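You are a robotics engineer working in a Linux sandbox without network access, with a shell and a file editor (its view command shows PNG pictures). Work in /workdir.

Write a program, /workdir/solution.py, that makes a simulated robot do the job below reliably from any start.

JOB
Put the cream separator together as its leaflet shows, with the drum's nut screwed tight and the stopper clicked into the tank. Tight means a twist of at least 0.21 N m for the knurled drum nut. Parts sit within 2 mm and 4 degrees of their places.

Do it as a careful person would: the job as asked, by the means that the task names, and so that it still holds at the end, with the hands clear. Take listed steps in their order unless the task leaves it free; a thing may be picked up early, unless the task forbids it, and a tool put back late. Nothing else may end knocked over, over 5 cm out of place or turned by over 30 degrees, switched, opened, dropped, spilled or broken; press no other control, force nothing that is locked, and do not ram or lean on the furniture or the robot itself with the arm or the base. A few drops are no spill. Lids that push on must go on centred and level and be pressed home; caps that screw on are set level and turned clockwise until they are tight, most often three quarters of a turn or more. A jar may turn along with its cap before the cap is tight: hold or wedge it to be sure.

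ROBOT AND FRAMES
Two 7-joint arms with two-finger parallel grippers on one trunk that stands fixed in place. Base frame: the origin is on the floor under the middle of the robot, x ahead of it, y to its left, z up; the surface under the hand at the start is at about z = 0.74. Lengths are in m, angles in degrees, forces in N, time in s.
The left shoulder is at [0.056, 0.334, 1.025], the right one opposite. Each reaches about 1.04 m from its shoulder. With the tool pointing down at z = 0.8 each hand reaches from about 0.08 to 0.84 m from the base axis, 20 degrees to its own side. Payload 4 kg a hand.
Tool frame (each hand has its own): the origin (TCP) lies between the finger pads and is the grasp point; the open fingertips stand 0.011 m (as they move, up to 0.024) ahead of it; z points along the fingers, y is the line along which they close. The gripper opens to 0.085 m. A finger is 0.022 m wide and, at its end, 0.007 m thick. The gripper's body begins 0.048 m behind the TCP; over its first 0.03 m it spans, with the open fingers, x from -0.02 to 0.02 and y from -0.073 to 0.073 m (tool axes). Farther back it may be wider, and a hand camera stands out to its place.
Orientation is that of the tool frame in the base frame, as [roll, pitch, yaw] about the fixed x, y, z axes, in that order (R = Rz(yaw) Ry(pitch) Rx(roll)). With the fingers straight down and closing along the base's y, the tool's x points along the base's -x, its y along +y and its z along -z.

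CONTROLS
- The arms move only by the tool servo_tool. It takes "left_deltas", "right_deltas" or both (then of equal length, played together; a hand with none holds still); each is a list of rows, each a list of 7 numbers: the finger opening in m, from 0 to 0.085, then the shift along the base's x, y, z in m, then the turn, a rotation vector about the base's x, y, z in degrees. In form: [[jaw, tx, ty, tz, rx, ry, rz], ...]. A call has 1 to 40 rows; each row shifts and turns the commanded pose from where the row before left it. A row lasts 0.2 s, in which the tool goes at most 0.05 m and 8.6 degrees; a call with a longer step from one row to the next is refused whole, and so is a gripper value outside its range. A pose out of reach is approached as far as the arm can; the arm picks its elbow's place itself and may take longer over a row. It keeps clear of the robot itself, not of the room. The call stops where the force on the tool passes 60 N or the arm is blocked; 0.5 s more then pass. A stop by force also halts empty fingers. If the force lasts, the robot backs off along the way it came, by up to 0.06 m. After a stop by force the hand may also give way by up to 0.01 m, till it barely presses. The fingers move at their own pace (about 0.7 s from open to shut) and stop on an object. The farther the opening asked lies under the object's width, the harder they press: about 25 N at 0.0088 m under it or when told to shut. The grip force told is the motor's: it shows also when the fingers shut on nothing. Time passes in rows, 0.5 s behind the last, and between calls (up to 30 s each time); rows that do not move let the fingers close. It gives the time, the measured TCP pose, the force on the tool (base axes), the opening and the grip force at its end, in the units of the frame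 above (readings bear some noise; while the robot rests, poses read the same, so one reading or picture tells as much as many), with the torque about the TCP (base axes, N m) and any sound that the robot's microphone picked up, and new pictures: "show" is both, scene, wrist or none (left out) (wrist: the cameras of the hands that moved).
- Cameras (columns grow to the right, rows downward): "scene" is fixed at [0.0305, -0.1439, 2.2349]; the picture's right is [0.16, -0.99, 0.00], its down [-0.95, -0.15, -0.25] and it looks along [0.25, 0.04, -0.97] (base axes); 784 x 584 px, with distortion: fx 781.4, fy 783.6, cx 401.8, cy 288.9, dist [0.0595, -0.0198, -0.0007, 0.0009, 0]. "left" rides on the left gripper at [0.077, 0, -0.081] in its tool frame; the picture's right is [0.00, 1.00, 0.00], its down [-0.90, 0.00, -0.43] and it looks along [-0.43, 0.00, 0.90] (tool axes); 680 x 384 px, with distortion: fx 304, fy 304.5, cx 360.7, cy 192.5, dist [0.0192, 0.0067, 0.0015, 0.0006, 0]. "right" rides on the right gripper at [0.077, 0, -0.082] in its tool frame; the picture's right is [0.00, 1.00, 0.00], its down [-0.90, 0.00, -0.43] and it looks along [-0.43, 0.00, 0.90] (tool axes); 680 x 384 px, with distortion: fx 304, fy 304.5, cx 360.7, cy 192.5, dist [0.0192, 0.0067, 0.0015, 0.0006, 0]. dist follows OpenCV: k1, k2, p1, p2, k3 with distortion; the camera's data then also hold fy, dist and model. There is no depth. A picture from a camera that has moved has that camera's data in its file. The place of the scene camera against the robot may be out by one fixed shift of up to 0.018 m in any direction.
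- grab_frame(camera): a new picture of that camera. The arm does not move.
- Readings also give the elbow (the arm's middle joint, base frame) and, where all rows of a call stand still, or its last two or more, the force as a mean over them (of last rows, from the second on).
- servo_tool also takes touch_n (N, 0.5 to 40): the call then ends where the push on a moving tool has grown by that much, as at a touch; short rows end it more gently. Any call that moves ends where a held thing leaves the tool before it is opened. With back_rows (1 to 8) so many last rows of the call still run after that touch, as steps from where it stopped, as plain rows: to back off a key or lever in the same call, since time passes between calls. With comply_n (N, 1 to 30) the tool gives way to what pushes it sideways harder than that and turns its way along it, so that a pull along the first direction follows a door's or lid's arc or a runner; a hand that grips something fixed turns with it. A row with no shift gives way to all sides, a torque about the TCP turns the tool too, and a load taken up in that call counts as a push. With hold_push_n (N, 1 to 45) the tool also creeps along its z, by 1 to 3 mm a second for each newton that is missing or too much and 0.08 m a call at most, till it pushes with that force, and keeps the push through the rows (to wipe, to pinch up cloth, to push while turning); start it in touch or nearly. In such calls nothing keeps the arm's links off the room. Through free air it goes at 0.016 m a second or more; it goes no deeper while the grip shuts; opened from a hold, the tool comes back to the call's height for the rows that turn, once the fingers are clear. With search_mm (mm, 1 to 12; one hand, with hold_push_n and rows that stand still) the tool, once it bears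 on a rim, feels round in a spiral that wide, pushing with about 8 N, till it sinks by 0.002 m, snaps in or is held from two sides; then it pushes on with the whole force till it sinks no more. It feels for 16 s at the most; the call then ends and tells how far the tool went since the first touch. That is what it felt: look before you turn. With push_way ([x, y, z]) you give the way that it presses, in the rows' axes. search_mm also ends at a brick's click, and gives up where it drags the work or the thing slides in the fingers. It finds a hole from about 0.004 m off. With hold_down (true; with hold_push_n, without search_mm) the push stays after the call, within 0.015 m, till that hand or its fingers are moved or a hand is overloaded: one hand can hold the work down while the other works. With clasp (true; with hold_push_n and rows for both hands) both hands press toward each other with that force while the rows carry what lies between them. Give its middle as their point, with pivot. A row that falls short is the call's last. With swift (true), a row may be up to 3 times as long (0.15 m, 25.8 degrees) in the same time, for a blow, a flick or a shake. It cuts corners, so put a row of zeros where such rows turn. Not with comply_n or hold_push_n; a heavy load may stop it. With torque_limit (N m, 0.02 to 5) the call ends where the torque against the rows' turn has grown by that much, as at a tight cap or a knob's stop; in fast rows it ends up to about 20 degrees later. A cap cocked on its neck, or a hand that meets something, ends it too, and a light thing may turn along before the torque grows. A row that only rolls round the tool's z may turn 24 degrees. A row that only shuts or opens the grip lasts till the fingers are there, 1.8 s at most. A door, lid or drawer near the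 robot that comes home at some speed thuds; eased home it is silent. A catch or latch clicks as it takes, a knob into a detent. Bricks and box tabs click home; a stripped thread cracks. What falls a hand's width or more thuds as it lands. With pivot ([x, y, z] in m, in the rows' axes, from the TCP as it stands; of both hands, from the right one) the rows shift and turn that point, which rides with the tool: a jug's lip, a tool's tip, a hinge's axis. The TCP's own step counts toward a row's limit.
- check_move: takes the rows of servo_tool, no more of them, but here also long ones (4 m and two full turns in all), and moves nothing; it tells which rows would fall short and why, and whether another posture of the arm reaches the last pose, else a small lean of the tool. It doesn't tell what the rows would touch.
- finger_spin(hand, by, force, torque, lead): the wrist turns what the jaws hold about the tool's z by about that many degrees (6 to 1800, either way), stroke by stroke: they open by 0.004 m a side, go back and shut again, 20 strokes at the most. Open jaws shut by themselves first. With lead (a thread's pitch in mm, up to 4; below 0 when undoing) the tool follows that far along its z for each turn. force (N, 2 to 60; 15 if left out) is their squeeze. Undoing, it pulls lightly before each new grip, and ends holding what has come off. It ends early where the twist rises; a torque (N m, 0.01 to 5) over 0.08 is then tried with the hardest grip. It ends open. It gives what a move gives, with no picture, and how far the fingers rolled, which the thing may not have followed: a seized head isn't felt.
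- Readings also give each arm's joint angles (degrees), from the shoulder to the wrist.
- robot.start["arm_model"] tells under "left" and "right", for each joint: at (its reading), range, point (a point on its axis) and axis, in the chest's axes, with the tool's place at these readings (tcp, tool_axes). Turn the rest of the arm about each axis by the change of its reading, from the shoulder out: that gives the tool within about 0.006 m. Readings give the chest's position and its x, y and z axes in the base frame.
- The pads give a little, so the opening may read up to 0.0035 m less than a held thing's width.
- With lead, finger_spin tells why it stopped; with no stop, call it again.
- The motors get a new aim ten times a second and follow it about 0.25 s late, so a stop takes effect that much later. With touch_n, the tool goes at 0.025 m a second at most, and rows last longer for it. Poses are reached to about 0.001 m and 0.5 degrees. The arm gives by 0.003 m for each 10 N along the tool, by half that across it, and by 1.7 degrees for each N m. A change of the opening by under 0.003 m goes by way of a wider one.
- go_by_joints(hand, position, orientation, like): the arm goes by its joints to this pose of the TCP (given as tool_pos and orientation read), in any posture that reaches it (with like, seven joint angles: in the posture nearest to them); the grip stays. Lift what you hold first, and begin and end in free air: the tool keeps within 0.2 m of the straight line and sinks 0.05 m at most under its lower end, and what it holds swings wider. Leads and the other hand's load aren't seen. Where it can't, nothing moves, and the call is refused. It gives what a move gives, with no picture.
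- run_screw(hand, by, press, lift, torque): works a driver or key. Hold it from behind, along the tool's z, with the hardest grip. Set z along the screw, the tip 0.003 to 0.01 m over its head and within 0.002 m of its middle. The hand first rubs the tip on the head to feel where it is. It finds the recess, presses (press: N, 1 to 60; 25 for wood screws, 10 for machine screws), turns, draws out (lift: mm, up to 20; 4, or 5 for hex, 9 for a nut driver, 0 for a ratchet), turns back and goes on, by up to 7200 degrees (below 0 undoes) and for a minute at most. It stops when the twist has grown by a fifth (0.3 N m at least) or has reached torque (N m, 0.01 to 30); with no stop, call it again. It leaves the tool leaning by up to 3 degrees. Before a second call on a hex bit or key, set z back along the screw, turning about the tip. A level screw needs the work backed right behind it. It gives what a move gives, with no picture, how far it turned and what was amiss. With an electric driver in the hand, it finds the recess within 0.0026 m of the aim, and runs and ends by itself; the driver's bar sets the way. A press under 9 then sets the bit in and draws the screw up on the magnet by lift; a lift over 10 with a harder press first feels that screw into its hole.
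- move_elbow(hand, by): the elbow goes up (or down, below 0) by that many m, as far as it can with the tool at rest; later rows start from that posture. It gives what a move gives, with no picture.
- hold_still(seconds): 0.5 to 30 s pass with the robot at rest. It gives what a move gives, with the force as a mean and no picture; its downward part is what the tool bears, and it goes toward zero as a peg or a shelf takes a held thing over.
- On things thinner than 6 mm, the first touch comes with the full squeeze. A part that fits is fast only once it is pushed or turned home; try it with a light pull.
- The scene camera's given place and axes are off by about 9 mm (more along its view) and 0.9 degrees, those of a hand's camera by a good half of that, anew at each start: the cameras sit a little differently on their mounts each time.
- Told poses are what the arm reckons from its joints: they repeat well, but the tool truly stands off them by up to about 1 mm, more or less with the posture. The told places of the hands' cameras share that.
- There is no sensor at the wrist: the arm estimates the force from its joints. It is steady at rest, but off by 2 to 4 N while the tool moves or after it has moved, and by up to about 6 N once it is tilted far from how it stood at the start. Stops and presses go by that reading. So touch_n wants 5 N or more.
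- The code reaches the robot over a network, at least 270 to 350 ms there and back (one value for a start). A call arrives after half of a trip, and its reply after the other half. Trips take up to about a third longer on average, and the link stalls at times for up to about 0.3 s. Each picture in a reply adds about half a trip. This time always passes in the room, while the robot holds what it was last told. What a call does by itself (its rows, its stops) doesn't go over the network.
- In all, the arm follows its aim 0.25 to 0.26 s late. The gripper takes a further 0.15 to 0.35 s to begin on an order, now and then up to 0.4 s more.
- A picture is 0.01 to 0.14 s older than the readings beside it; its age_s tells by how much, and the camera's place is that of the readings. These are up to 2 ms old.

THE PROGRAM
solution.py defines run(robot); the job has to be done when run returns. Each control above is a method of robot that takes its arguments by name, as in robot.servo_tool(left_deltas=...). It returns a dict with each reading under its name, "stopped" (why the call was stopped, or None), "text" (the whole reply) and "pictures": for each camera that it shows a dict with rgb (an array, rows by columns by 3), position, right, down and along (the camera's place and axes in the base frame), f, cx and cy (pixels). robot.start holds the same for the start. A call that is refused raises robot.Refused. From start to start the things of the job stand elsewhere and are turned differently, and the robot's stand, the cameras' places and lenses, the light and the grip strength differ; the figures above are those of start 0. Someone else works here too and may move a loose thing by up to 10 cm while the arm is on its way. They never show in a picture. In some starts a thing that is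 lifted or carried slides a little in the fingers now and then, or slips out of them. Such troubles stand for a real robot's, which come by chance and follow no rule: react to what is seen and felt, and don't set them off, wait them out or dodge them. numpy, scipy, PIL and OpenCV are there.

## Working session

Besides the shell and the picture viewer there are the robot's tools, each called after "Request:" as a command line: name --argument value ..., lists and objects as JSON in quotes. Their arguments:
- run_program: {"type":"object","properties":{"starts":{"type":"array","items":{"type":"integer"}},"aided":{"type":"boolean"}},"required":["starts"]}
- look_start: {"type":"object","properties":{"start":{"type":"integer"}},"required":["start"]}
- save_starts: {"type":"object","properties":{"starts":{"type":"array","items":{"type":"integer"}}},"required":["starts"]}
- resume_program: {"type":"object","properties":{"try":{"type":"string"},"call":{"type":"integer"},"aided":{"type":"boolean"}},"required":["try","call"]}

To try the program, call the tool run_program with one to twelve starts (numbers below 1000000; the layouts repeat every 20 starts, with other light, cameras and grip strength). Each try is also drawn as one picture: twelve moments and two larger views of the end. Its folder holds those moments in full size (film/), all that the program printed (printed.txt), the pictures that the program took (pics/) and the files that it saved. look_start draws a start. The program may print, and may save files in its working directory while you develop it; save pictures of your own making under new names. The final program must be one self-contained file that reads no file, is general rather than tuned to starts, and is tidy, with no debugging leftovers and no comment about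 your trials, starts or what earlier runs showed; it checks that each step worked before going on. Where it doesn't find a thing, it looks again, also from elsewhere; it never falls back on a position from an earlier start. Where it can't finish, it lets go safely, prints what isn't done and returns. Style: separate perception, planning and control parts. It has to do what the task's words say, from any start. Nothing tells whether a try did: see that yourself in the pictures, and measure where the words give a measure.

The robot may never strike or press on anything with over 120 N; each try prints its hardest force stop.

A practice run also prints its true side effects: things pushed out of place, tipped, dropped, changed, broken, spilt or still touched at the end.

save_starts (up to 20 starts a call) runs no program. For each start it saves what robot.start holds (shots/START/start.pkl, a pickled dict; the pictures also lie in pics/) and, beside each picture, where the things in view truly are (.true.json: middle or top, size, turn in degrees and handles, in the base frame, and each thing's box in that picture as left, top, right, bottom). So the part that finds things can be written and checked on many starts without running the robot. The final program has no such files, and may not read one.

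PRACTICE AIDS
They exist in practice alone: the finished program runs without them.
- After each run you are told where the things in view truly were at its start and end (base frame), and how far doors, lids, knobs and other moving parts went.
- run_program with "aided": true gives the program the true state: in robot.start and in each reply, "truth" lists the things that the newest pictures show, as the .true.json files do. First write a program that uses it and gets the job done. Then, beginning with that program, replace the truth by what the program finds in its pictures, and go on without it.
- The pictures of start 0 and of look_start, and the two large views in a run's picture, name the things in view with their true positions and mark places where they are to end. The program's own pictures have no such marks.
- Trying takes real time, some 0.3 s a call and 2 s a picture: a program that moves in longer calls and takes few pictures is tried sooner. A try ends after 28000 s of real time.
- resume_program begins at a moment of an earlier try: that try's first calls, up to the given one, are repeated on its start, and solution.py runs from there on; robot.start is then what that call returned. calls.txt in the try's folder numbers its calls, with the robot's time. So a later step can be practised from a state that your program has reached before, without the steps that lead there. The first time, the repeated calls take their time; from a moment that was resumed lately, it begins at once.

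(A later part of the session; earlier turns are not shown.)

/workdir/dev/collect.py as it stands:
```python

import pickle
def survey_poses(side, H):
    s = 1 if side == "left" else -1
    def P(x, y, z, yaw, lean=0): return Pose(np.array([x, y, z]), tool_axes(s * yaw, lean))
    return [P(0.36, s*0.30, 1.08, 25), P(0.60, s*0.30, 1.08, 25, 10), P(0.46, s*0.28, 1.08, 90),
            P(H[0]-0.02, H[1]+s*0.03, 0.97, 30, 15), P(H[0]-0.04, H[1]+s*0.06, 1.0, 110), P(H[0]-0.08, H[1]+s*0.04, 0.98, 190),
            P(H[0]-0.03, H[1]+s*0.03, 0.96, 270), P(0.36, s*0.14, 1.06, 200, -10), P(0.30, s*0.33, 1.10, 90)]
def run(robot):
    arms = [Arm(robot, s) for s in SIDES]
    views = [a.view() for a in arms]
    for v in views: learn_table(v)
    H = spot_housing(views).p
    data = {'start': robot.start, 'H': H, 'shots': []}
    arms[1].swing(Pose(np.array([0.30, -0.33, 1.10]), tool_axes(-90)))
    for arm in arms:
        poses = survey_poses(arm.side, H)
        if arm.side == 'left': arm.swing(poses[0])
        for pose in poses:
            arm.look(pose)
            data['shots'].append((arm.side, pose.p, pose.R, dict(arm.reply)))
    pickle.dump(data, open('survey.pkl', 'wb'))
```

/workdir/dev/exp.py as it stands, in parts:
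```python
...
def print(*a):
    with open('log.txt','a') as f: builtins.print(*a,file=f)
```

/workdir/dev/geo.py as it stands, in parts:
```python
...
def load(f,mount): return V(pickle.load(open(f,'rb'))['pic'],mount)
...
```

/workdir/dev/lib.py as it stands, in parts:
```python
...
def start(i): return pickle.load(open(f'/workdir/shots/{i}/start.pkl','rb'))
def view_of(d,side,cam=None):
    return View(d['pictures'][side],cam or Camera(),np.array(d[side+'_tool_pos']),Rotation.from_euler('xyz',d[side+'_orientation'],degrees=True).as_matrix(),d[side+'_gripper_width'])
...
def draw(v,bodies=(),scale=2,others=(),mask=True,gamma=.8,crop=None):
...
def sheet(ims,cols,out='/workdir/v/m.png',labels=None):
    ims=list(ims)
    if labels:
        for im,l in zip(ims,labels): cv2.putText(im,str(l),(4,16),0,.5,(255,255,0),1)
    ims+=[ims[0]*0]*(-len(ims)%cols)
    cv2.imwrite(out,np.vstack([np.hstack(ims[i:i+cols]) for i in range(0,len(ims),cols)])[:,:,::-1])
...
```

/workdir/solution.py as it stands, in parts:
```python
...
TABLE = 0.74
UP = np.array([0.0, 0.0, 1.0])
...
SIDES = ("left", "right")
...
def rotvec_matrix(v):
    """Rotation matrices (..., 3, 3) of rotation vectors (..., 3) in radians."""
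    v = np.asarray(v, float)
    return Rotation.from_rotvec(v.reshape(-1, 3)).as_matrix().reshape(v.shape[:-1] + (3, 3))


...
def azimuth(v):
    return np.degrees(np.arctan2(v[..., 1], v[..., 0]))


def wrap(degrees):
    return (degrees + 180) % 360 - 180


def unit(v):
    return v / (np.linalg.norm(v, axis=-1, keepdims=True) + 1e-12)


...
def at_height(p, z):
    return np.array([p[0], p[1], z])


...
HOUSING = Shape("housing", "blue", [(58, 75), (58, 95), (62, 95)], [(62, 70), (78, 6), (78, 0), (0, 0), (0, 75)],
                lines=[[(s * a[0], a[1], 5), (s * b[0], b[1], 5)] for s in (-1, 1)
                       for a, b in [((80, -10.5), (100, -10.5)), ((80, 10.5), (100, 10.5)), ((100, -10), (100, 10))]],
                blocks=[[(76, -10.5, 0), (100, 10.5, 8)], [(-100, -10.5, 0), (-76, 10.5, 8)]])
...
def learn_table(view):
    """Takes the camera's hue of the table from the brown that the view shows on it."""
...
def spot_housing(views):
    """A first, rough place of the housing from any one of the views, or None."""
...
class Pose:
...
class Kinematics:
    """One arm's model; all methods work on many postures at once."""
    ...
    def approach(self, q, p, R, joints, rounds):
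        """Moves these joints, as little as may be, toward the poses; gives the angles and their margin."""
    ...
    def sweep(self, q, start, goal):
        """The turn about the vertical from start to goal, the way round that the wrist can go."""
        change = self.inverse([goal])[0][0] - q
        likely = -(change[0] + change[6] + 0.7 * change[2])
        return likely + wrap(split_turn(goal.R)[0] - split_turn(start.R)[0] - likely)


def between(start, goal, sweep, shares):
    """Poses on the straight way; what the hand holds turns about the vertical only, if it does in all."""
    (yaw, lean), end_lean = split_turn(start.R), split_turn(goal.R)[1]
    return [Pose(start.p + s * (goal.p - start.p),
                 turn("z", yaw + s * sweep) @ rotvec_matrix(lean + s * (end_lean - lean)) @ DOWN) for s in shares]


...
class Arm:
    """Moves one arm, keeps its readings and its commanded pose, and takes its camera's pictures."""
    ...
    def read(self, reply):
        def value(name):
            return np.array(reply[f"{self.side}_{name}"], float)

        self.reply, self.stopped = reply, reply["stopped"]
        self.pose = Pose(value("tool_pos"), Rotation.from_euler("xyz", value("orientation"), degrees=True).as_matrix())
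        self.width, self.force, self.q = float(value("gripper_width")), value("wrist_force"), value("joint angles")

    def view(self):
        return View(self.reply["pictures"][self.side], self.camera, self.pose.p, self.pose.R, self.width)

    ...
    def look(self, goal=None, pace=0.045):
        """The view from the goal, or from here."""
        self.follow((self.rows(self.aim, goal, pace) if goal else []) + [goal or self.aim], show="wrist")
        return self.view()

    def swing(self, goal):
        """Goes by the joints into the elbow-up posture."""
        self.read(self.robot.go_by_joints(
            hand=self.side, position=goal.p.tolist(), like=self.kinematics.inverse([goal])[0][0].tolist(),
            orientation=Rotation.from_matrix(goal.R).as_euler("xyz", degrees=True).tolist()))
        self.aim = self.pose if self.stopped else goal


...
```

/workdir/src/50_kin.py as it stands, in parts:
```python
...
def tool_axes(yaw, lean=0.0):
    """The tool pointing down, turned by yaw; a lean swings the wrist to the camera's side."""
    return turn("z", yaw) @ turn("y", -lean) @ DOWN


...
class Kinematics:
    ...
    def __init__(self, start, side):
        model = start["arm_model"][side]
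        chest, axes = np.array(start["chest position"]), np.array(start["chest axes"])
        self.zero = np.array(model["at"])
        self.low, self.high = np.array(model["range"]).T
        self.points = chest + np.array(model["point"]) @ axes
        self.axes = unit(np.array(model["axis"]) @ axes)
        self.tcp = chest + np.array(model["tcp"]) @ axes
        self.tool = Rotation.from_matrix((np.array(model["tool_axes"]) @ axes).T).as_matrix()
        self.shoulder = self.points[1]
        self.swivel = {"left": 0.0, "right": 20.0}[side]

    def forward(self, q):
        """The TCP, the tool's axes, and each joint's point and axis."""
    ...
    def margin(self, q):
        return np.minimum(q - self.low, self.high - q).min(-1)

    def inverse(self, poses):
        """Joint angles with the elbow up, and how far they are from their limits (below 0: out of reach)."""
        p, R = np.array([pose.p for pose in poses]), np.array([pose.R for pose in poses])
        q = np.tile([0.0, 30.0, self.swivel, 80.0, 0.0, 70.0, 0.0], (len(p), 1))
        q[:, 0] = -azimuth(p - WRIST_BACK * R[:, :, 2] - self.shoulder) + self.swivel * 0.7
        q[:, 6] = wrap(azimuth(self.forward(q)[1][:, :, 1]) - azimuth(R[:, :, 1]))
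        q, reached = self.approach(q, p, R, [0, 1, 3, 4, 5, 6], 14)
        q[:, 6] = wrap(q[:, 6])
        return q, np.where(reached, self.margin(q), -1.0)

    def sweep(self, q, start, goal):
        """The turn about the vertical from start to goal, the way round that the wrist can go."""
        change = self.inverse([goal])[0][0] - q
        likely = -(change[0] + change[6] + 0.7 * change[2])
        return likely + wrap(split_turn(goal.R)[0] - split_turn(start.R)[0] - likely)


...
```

Request:
run_program --starts '[21,22,23,25]' --aided true

```text
start 21: the program ran to its end; ended at 61 s after 20 calls; force stops 0; side effects: none; picture: runs/013_start21/film.png
truly, at the start (base frame, m): drum base middle [0.64, 0.161, 0.793], turned -92.0 degrees; red sealing ring middle [0.646, 0.361, 0.761], turned -92.0 degrees; cone disc middle [0.456, 0.362, 0.771], turned -92.0 degrees; cone disc middle [0.453, 0.267, 0.771], turned -92.0 degrees; cone disc middle [0.45, 0.172, 0.771], turned -92.0 degrees; cone disc middle [0.546, 0.359, 0.771], turned -92.0 degrees; cone disc middle [0.543, 0.264, 0.771], turned -92.0 degrees; white parting disc middle [0.54, 0.169, 0.781], turned -92.0 degrees; drum hood middle [0.643, 0.261, 0.777], turned -92.0 degrees; blue skim milk spout middle [0.446, -0.067, 0.761], turned -95.0 degrees; yellow cream spout middle [0.877, -0.158, 0.762], turned 2.0 degrees; white float chamber middle [0.457, -0.315, 0.761], turned -112.0 degrees; red float middle [0.69, -0.116, 0.754], turned -124.0 degrees; milk tank middle [0.747, -0.345, 0.79], turned -95.0 degrees; knurled drum nut middle [0.43, 0.071, 0.746], turned 5.0 degrees; tank stopper middle [0.585, -0.325, 0.798], turned -98.0 degrees
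truly, at the end (base frame, m): drum base middle [0.64, 0.161, 0.793], turned -92.0 degrees; red sealing ring middle [0.646, 0.361, 0.761], turned -92.0 degrees; cone disc middle [0.456, 0.362, 0.771], turned -92.0 degrees; cone disc middle [0.453, 0.267, 0.771], turned -92.0 degrees; cone disc middle [0.45, 0.172, 0.771], turned -92.0 degrees; cone disc middle [0.546, 0.359, 0.771], turned -92.0 degrees; cone disc middle [0.543, 0.264, 0.771], turned -92.0 degrees; white parting disc middle [0.54, 0.169, 0.781], turned -92.0 degrees; drum hood middle [0.643, 0.261, 0.777], turned -92.0 degrees; blue skim milk spout middle [0.446, -0.067, 0.761], turned -95.0 degrees; yellow cream spout middle [0.877, -0.158, 0.762], turned 2.0 degrees; red float middle [0.69, -0.116, 0.754], turned -124.0 degrees; milk tank middle [0.747, -0.345, 0.79], turned -95.0 degrees; knurled drum nut middle [0.43, 0.071, 0.746], turned 5.0 degrees; tank stopper middle [0.585, -0.325, 0.798], turned -98.0 degrees; drying board middle [0.553, 0.264, 0.76], turned -92.0 degrees

start 22: the program ran to its end; ended at 62 s after 20 calls; force stops 0; side effects: none; picture: runs/013_start22/film.png
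truly, at the start (base frame, m): drum base middle [0.696, -0.118, 0.784], turned 109.0 degrees; red sealing ring middle [0.552, 0.273, 0.761], turned -91.0 degrees; cone disc middle [0.362, 0.269, 0.771], turned -91.0 degrees; cone disc middle [0.361, 0.174, 0.771], turned -91.0 degrees; cone disc middle [0.36, 0.079, 0.771], turned -91.0 degrees; cone disc middle [0.452, 0.269, 0.771], turned -91.0 degrees; cone disc middle [0.451, 0.174, 0.771], turned -91.0 degrees; white parting disc middle [0.45, 0.079, 0.781], turned -91.0 degrees; drum hood middle [0.551, 0.173, 0.777], turned -91.0 degrees; blue skim milk spout middle [0.377, -0.332, 0.761], turned -87.0 degrees; yellow cream spout middle [0.635, -0.304, 0.762], turned 180.0 degrees; white float chamber middle [0.488, -0.533, 0.761], turned -28.0 degrees; red float middle [0.329, -0.122, 0.754], turned 64.0 degrees; milk tank middle [0.69, -0.476, 0.79], turned 90.0 degrees; knurled drum nut middle [0.4, -0.02, 0.746], turned -81.0 degrees; tank stopper middle [0.441, -0.127, 0.798], turned 35.0 degrees
truly, at the end (base frame, m): drum base middle [0.696, -0.118, 0.784], turned 109.0 degrees; red sealing ring middle [0.552, 0.273, 0.761], turned -91.0 degrees; cone disc middle [0.362, 0.269, 0.771], turned -91.0 degrees; cone disc middle [0.361, 0.174, 0.771], turned -91.0 degrees; cone disc middle [0.36, 0.079, 0.771], turned -91.0 degrees; cone disc middle [0.452, 0.269, 0.771], turned -91.0 degrees; cone disc middle [0.451, 0.174, 0.771], turned -91.0 degrees; white parting disc middle [0.45, 0.079, 0.781], turned -91.0 degrees; drum hood middle [0.551, 0.173, 0.777], turned -91.0 degrees; blue skim milk spout middle [0.377, -0.332, 0.761], turned -87.0 degrees; yellow cream spout middle [0.635, -0.304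, 0.762], turned 180.0 degrees; white float chamber middle [0.488, -0.533, 0.761], turned -28.0 degrees; red float middle [0.329, -0.122, 0.754], turned 64.0 degrees; milk tank middle [0.69, -0.476, 0.79], turned 90.0 degrees; knurled drum nut middle [0.4, -0.02, 0.746], turned -81.0 degrees; tank stopper middle [0.441, -0.127, 0.798], turned 35.0 degrees

start 23: the program ran to its end; ended at 67 s after 20 calls; force stops 0; side effects: none; picture: runs/013_start23/film.png
truly, at the start (base frame, m): drum base middle [0.628, 0.166, 0.793], turned -133.0 degrees; red sealing ring middle [0.631, 0.405, 0.761], turned -91.0 degrees; cone disc middle [0.44, 0.405, 0.771], turned -91.0 degrees; cone disc middle [0.438, 0.31, 0.771], turned -91.0 degrees; cone disc middle [0.436, 0.215, 0.771], turned -91.0 degrees; cone disc middle [0.53, 0.403, 0.771], turned -91.0 degrees; cone disc middle [0.528, 0.308, 0.771], turned -91.0 degrees; white parting disc middle [0.526, 0.213, 0.781], turned -91.0 degrees; drum hood middle [0.628, 0.305, 0.777], turned -91.0 degrees; blue skim milk spout middle [0.473, -0.185, 0.761], turned -95.0 degrees; yellow cream spout middle [0.635, -0.184, 0.762], turned -83.0 degrees; white float chamber middle [0.456, -0.409, 0.761], turned 149.0 degrees; red float middle [0.431, 0.018, 0.754], turned -5.0 degrees; milk tank middle [0.839, -0.189, 0.79], turned 15.0 degrees; knurled drum nut middle [0.464, -0.05, 0.746], turned 169.0 degrees; tank stopper middle [0.721, -0.353, 0.798], turned -35.0 degrees
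truly, at the end (base frame, m): drum base middle [0.628, 0.166, 0.793], turned -133.0 degrees; red sealing ring middle [0.631, 0.405, 0.761], turned -91.0 degrees; cone disc middle [0.44, 0.405, 0.771], turned -91.0 degrees; cone disc middle [0.438, 0.31, 0.771], turned -91.0 degrees; cone disc middle [0.436, 0.215, 0.771], turned -91.0 degrees; cone disc middle [0.53, 0.403, 0.771], turned -91.0 degrees; cone disc middle [0.528, 0.308, 0.771], turned -91.0 degrees; white parting disc middle [0.526, 0.213, 0.781], turned -91.0 degrees; drum hood middle [0.628, 0.305, 0.777], turned -91.0 degrees; blue skim milk spout middle [0.473, -0.185, 0.761], turned -95.0 degrees; yellow cream spout middle [0.635, -0.184, 0.762], turned -83.0 degrees; red float middle [0.431, 0.018, 0.754], turned -5.0 degrees; milk tank middle [0.839, -0.189, 0.79], turned 15.0 degrees; knurled drum nut middle [0.464, -0.05, 0.746], turned 169.0 degrees; tank stopper middle [0.721, -0.353, 0.798], turned -35.0 degrees; drying board middle [0.538, 0.308, 0.76], turned -91.0 degrees

start 25: the program ran to its end; ended at 61 s after 20 calls; force stops 0; side effects: none; picture: runs/013_start25/film.png
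truly, at the start (base frame, m): drum base middle [0.448, 0.062, 0.784], turned -120.0 degrees; red sealing ring middle [0.592, 0.41, 0.761], turned -92.0 degrees; cone disc middle [0.402, 0.412, 0.771], turned -92.0 degrees; cone disc middle [0.399, 0.317, 0.771], turned -92.0 degrees; cone disc middle [0.396, 0.222, 0.771], turned -92.0 degrees; cone disc middle [0.492, 0.409, 0.771], turned -92.0 degrees; cone disc middle [0.489, 0.314, 0.771], turned -92.0 degrees; white parting disc middle [0.486, 0.219, 0.781], turned -92.0 degrees; drum hood middle [0.631, 0.24, 0.777], turned -93.0 degrees; blue skim milk spout middle [0.403, -0.206, 0.761], turned -112.0 degrees; yellow cream spout middle [0.579, -0.245, 0.762], turned -93.0 degrees; white float chamber middle [0.43, -0.4, 0.761], turned -93.0 degrees; red float middle [0.734, -0.152, 0.754], turned -156.0 degrees; milk tank middle [0.743, -0.368, 0.79], turned -88.0 degrees; knurled drum nut middle [0.36, 0.012, 0.746], turned 149.0 degrees; tank stopper middle [0.437, -0.052, 0.798], turned -113.0 degrees
truly, at the end (base frame, m): drum base middle [0.448, 0.062, 0.784], turned -120.0 degrees; red sealing ring middle [0.592, 0.41, 0.761], turned -92.0 degrees; cone disc middle [0.402, 0.412, 0.771], turned -92.0 degrees; cone disc middle [0.399, 0.317, 0.771], turned -92.0 degrees; cone disc middle [0.396, 0.222, 0.771], turned -92.0 degrees; cone disc middle [0.492, 0.409, 0.771], turned -92.0 degrees; cone disc middle [0.489, 0.314, 0.771], turned -92.0 degrees; white parting disc middle [0.486, 0.219, 0.781], turned -92.0 degrees; drum hood middle [0.631, 0.24, 0.777], turned -93.0 degrees; blue skim milk spout middle [0.403, -0.206, 0.761], turned -112.0 degrees; yellow cream spout middle [0.579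, -0.245, 0.762], turned -93.0 degrees; white float chamber middle [0.43, -0.4, 0.761], turned -93.0 degrees; red float middle [0.734, -0.152, 0.754], turned -156.0 degrees; milk tank middle [0.743, -0.368, 0.79], turned -88.0 degrees; knurled drum nut middle [0.36, 0.012, 0.746], turned 149.0 degrees; tank stopper middle [0.437, -0.052, 0.798], turned -113.0 degrees
```

```bash
cd /workdir; ls runs
```

```text
002_start5
003_start0
004_start0
005_start0
006_start0
007_start0
008_start0
009_start0
010_start0
011_start0
012_start0
013_start21
013_start22
013_start23
013_start25
```

```bash
cd /workdir && ls -l --time-style=full-iso runs/013_*/survey.pkl runs/013_*/solution.py | cut -c25-
cat > dev/t6.py <<'EOF'
exec(open('/workdir/dev/lib.py').read())
d=pickle.load(open('runs/013_start21/survey.pkl','rb'))
K={k:Kinematics(d['start'],k) for k in SIDES};prev=None;ims=[]
for side,p,R,r in d['shots']:
    q=np.array(r[side+'_joint angles']);pred=''
    if prev and prev[0]==side:
        a=Pose(prev[1],prev[2]);g=Pose(p,R);qq=prev[3][None]
        for ps in between(a,g,K[side].sweep(prev[3],a,g),np.linspace(0,1,20)): qq,_=K[side].approach(qq,ps.p,ps.R,list(range(7)),2)
        pred=qq[0]
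    print(side,r['t'],(np.array(r[side+'_tool_pos'])-p)*1000,q,pred,r['stopped']);prev=(side,p,R,q)
    ims.append(draw(view_of(r,side),scale=1,mask=False))
ims=[cv2.resize(i,None,fx=.7,fy=.7,interpolation=cv2.INTER_AREA) for i in ims]
sheet(ims,4)
EOF
python3 dev/t6.py
```

```text
    31595 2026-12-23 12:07:25.858419701 +0000 runs/013_start21/solution.py
 17136410 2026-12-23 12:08:52.123881025 +0000 runs/013_start21/survey.pkl
    31595 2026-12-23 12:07:24.463828198 +0000 runs/013_start22/solution.py
 17136457 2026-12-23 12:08:53.459880965 +0000 runs/013_start22/survey.pkl
    31595 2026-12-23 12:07:23.614924664 +0000 runs/013_start23/solution.py
 17136092 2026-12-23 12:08:55.939880854 +0000 runs/013_start23/survey.pkl
    31595 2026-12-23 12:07:24.514091266 +0000 runs/013_start25/solution.py
 17136373 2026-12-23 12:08:50.515881097 +0000 runs/013_start25/survey.pkl
left 7.4 [-0.1  0.  -0.2] [  0.   -1.   -5.5 101.3   0.1  79.6 149.5]  None
left 10.0 [ 0.6 -0.1 -0.7] [  6.4  25.5   0.7  68.1   5.   77.8 148.5] [  3.5  25.6  -4.2  68.1   7.3  78.  146.8] None
left 13.2 [-0.5  0.2 -0.2] [14.4 12.3  9.5 86.3 -2.  81.4 85.3] [15.6 12.5 11.1 86.  -2.4 81.7 85.6] None
left 16.3 [-0.4 -0.2 -0.2] [ 33.5  41.6  -2.3  61.5  15.9  71.4 110.5] [ 33.3  41.5  -2.7  61.6  16.3  71.2 110.3] None
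left 19.9 [-0.1 -0.1 -0.4] [30.5 41.5 10.  54.3 -6.8 84.8 47.6] [30.3 41.4  9.4 54.4 -6.2 84.6 47.4] None
left 23.5 [ 0.1 -0.3  0.5] [ 43.7  39.2  28.1  65.2 -17.8  79.5 -27.8] [ 43.6  39.2  27.9  65.2 -17.5  79.5 -28.1] None
left 27.1 [-0.2  0.3  0.5] [  45.4   49.9   44.2   53.8  -32.3   86.4 -101. ] [  45.3   50.    44.2   53.6  -32.3   86.5 -101.1] None
left 30.3 [-0.6  0.1 -0.3] [ 75.4   2.2  37.3 103.1   7.9  69.9 -60.3] [ 75.9   2.4  38.3 102.9   7.4  70.  -59.9] None
left 34.5 [-0.4  0.3  0.7] [ 89.9 -30.8  51.7 106.5  23.6  93.5  49.2] [ 87.3 -29.1  51.6 106.6  22.5  92.2  51.5] None
right 37.8 [ 0.  -0.2  0.3] [ 30.6  -1.7  24.4 101.8   0.8  80.  148.5]  None
right 40.4 [ 0.8 -0.1  0.2] [ 21.9  26.4  27.3  68.9  -8.1  78.1 157.9] [ 21.9  26.3  27.3  69.   -8.   78.1 157.9] None
right 43.6 [-0.2 -0.5 -0.4] [37.  14.1 39.7 86.8 -9.3 82.5 93. ] [37.9 14.2 40.7 86.8 -9.3 82.5 93.1] None
right 46.5 [-0.1 -0.3 -0.6] [ 47.1  43.6  25.   60.1  -4.2  71.2 121.5] [ 46.4  43.6  23.6  59.8  -3.2  71.4 120.9] None
right 50.2 [ 0.1 -0.4  0.2] [ 41.9  44.7  35.5  52.9 -23.9  88.3  55.7] [ 42.1  44.9  36.2  52.9 -24.7  88.5  56. ] None
right 56.7 [15.8 -7.6  6.4] [   6.7   74.1 -112.8   57.4   87.9  117.3  175.3] [ 19.   41.7 -26.1  61.6  17.2  80.3 307.9] None
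right 58.0 [-35.4 -16.6  26.8] [   6.8   74.  -112.6   57.5   87.8  117.3  175.6] [  10.8   76.7 -112.7   48.5   94.9  115.7  569.1] None
right 59.2 [195.8  97.  -71.5] [   6.    73.9 -112.8   60.3   86.9  117.5  175. ] [  -0.5   66.8 -131.6  100.7   62.2  129.2  225. ] None
right 60.4 [ 255.2  286.1 -111.8] [   5.8   73.9 -112.8   60.5   86.7  117.5  175.3] [  -2.2   73.8 -173.6  105.3   11.7  147.9  283.9] None
```

View /workdir/v/m.png

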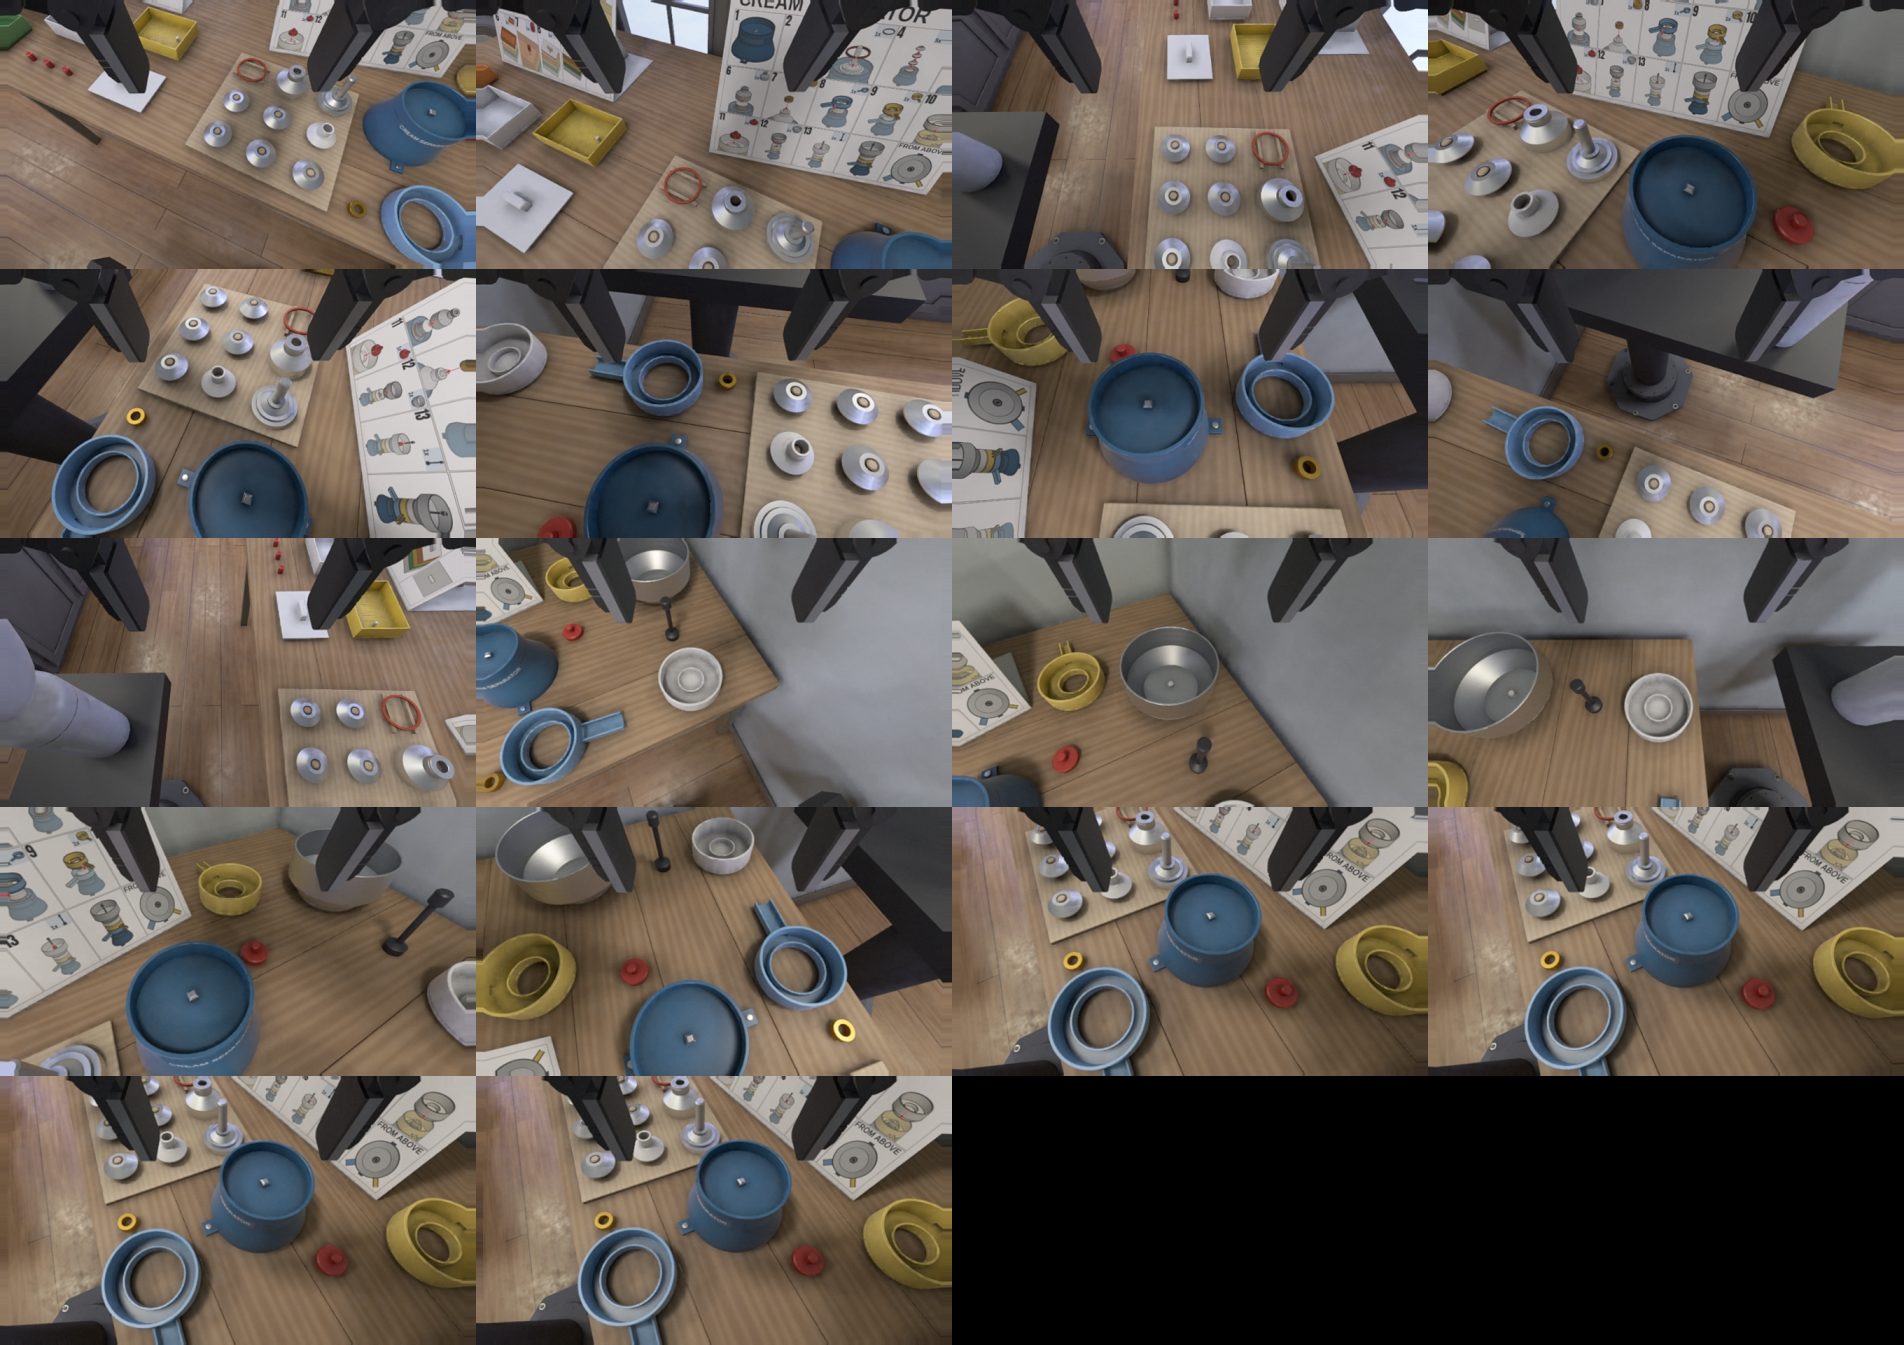

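```bash
cd /workdir && python3 - <<'EOF'
s=open('src/50_kin.py').read()
s=s.replace('''        self.shoulder = self.points[1]
''','''        self.shoulder, self.sense = self.points[1], np.sign(self.axes[0, 2])
''')
s=s.replace("q[:, 0] = -azimuth(p","q[:, 0] = self.sense * azimuth(p")
s=s.replace("q[:, 6] = wrap(azimuth(self.forward(q)[1][:, :, 1]) - azimuth(R[:, :, 1]))","q[:, 6] = self.sense * wrap(azimuth(R[:, :, 1]) - azimuth(self.forward(q)[1][:, :, 1]))")
s=s.replace("likely = -(change[0] + change[6] + 0.7 * change[2])","likely = self.sense * (change[0] + change[6] - 0.7 * change[2])")
open('src/50_kin.py','w').write(s)
EOF
cat > dev/collect.py <<'EOF'

import pickle
def facing(target, shoulder, yaw, distance, lean):
    R = rotvec_matrix(np.radians(lean) * unit(np.cross(UP, shoulder - target))) @ tool_axes(yaw)
    return Pose(target - distance * R[:, 2], R)
def survey_poses(K, H):
    s = -K.sense
    def P(x, y, z, yaw, lean=0): return Pose(np.array([x, s * y, z]), tool_axes(s * yaw, lean))
    rim = at_height(H, TABLE + HOUSING.height)
    return [P(0.36, 0.27, 1.08, 25), P(0.60, 0.25, 1.08, 20, 10), P(0.48, 0.22, 1.08, 90),
            *(facing(rim, K.shoulder, s * yaw, d, lean) for yaw, d, lean in ((20, 0.20, 15), (105, 0.12, 10), (190, 0.19, 15), (265, 0.12, 10))),
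            P(0.30, 0.33, 1.10, 90)]
def run(robot):
    arms = [Arm(robot, s) for s in SIDES]
    views = [a.view() for a in arms]
    for v in views: learn_table(v)
    H = spot_housing(views).p
    data = {'start': robot.start, 'H': H, 'shots': []}
    arms[1].swing(Pose(np.array([0.30, -0.33, 1.10]), tool_axes(-90)))
    for arm in arms:
        poses = survey_poses(arm.kinematics, H)
        if arm.side == 'left': arm.swing(poses[0])
        for pose in poses:
            arm.look(pose)
            data['shots'].append((arm.side, pose.p, pose.R, dict(arm.reply)))
            if np.linalg.norm(arm.pose.p - pose.p) > 0.01: print('short'); break
    pickle.dump(data, open('survey.pkl', 'wb'))
EOF
cat > dev/t4.py <<'EOF'
exec(open('/workdir/dev/lib.py').read());exec(open('/workdir/dev/collect.py').read())
s=start(0)
for H in ([.48,-.09,0],[.635,-.05,0],[.635,.02,0]):
  for k in SIDES:
    K=Kinematics(s,k);ps=survey_poses(K,np.array(H));q,m=K.inverse(ps);print(H,k,m)
    qq=q[:1];o=[];ey=[]
    for a,g in zip(ps,ps[1:]):
        sw=K.sweep(qq[0],a,g)
        for p in between(a,g,sw,np.linspace(0,1,20)): qq,ok=K.approach(qq,p.p,p.R,list(range(7)),2);ey.append(abs(K.forward(qq)[2][0,3,1]))
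        o.append((int(sw),int(qq[0,2]),int(K.margin(qq)[0])))
    print('    ',o,round(max(ey),3))
EOF
python3 dev/t4.py; cat src/*.py dev/collect.py > solution.py
```

```text
[0.48, -0.09, 0] left [31.1 26.9 33.9 58.  59.4 59.5 45.2 32.4]
     [(-5, 1, 26), (69, 12, 33), (-69, -7, 57), (85, 12, 59), (85, 33, 57), (75, 48, 52), (-175, 37, 31)] 0.415
[0.48, -0.09, 0] right [31.4 19.8 33.7 40.2 42.6 40.3 42.6 32.2]
     [(4, 21, 19), (-69, 35, 32), (69, 20, 40), (-84, 34, 42), (-85, 58, 39), (-75, 69, 41), (175, 47, 29)] 0.468
[0.635, -0.05, 0] left [31.1 26.9 33.9 48.3 47.3 50.5 47.3 32.4]
     [(-5, 1, 26), (69, 12, 33), (-70, -5, 49), (84, 12, 46), (85, 31, 47), (75, 44, 41), (-175, 27, 32)] 0.386
[0.635, -0.05, 0] right [31.4 19.8 33.7 32.1 53.2 54.9 53.2 32.2]
     [(4, 21, 19), (-69, 35, 32), (69, 16, 33), (-85, 34, 50), (-85, 56, 47), (-75, 67, 39), (175, 44, 30)] 0.444
[0.635, 0.02, 0] left [31.1 26.9 33.9 43.1 52.6 54.5 52.6 32.4]
     [(-5, 1, 26), (69, 12, 33), (-69, -4, 45), (85, 14, 51), (84, 35, 51), (75, 48, 45), (-175, 29, 31)] 0.392
[0.635, 0.02, 0] right [31.4 19.8 33.7 37.6 48.7 51.4 48.7 32.2]
     [(4, 21, 19), (-69, 35, 32), (69, 15, 39), (-85, 33, 46), (-85, 52, 45), (-75, 63, 37), (175, 42, 30)] 0.438
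```

```bash
cd /workdir && sed -i 's/P(0.30, 0.33, 1.10, 90)/P(0.42, 0.30, 1.08, 120)/; s/np.array(\[0.30, -0.33, 1.10\])/np.array([0.38, -0.30, 1.10])/' dev/collect.py && python3 dev/t4.py | grep '^  '; cat src/*.py dev/collect.py > solution.py
```

```text
     [(-5, 1, 26), (69, 12, 33), (-69, -7, 57), (85, 12, 59), (85, 33, 57), (75, 48, 52), (-145, 30, 36)] 0.336
     [(4, 21, 19), (-69, 35, 32), (69, 20, 40), (-84, 34, 42), (-85, 58, 39), (-75, 69, 41), (145, 44, 36)] 0.338
     [(-5, 1, 26), (69, 12, 33), (-70, -5, 49), (84, 12, 46), (85, 31, 47), (75, 44, 41), (-145, 23, 36)] 0.336
     [(4, 21, 19), (-69, 35, 32), (69, 16, 33), (-85, 34, 50), (-85, 56, 47), (-75, 67, 39), (145, 46, 36)] 0.338
     [(-5, 1, 26), (69, 12, 33), (-69, -4, 45), (85, 14, 51), (84, 35, 51), (75, 48, 45), (-145, 26, 36)] 0.336
     [(4, 21, 19), (-69, 35, 32), (69, 15, 39), (-85, 33, 46), (-85, 52, 45), (-75, 63, 37), (145, 44, 36)] 0.338
```

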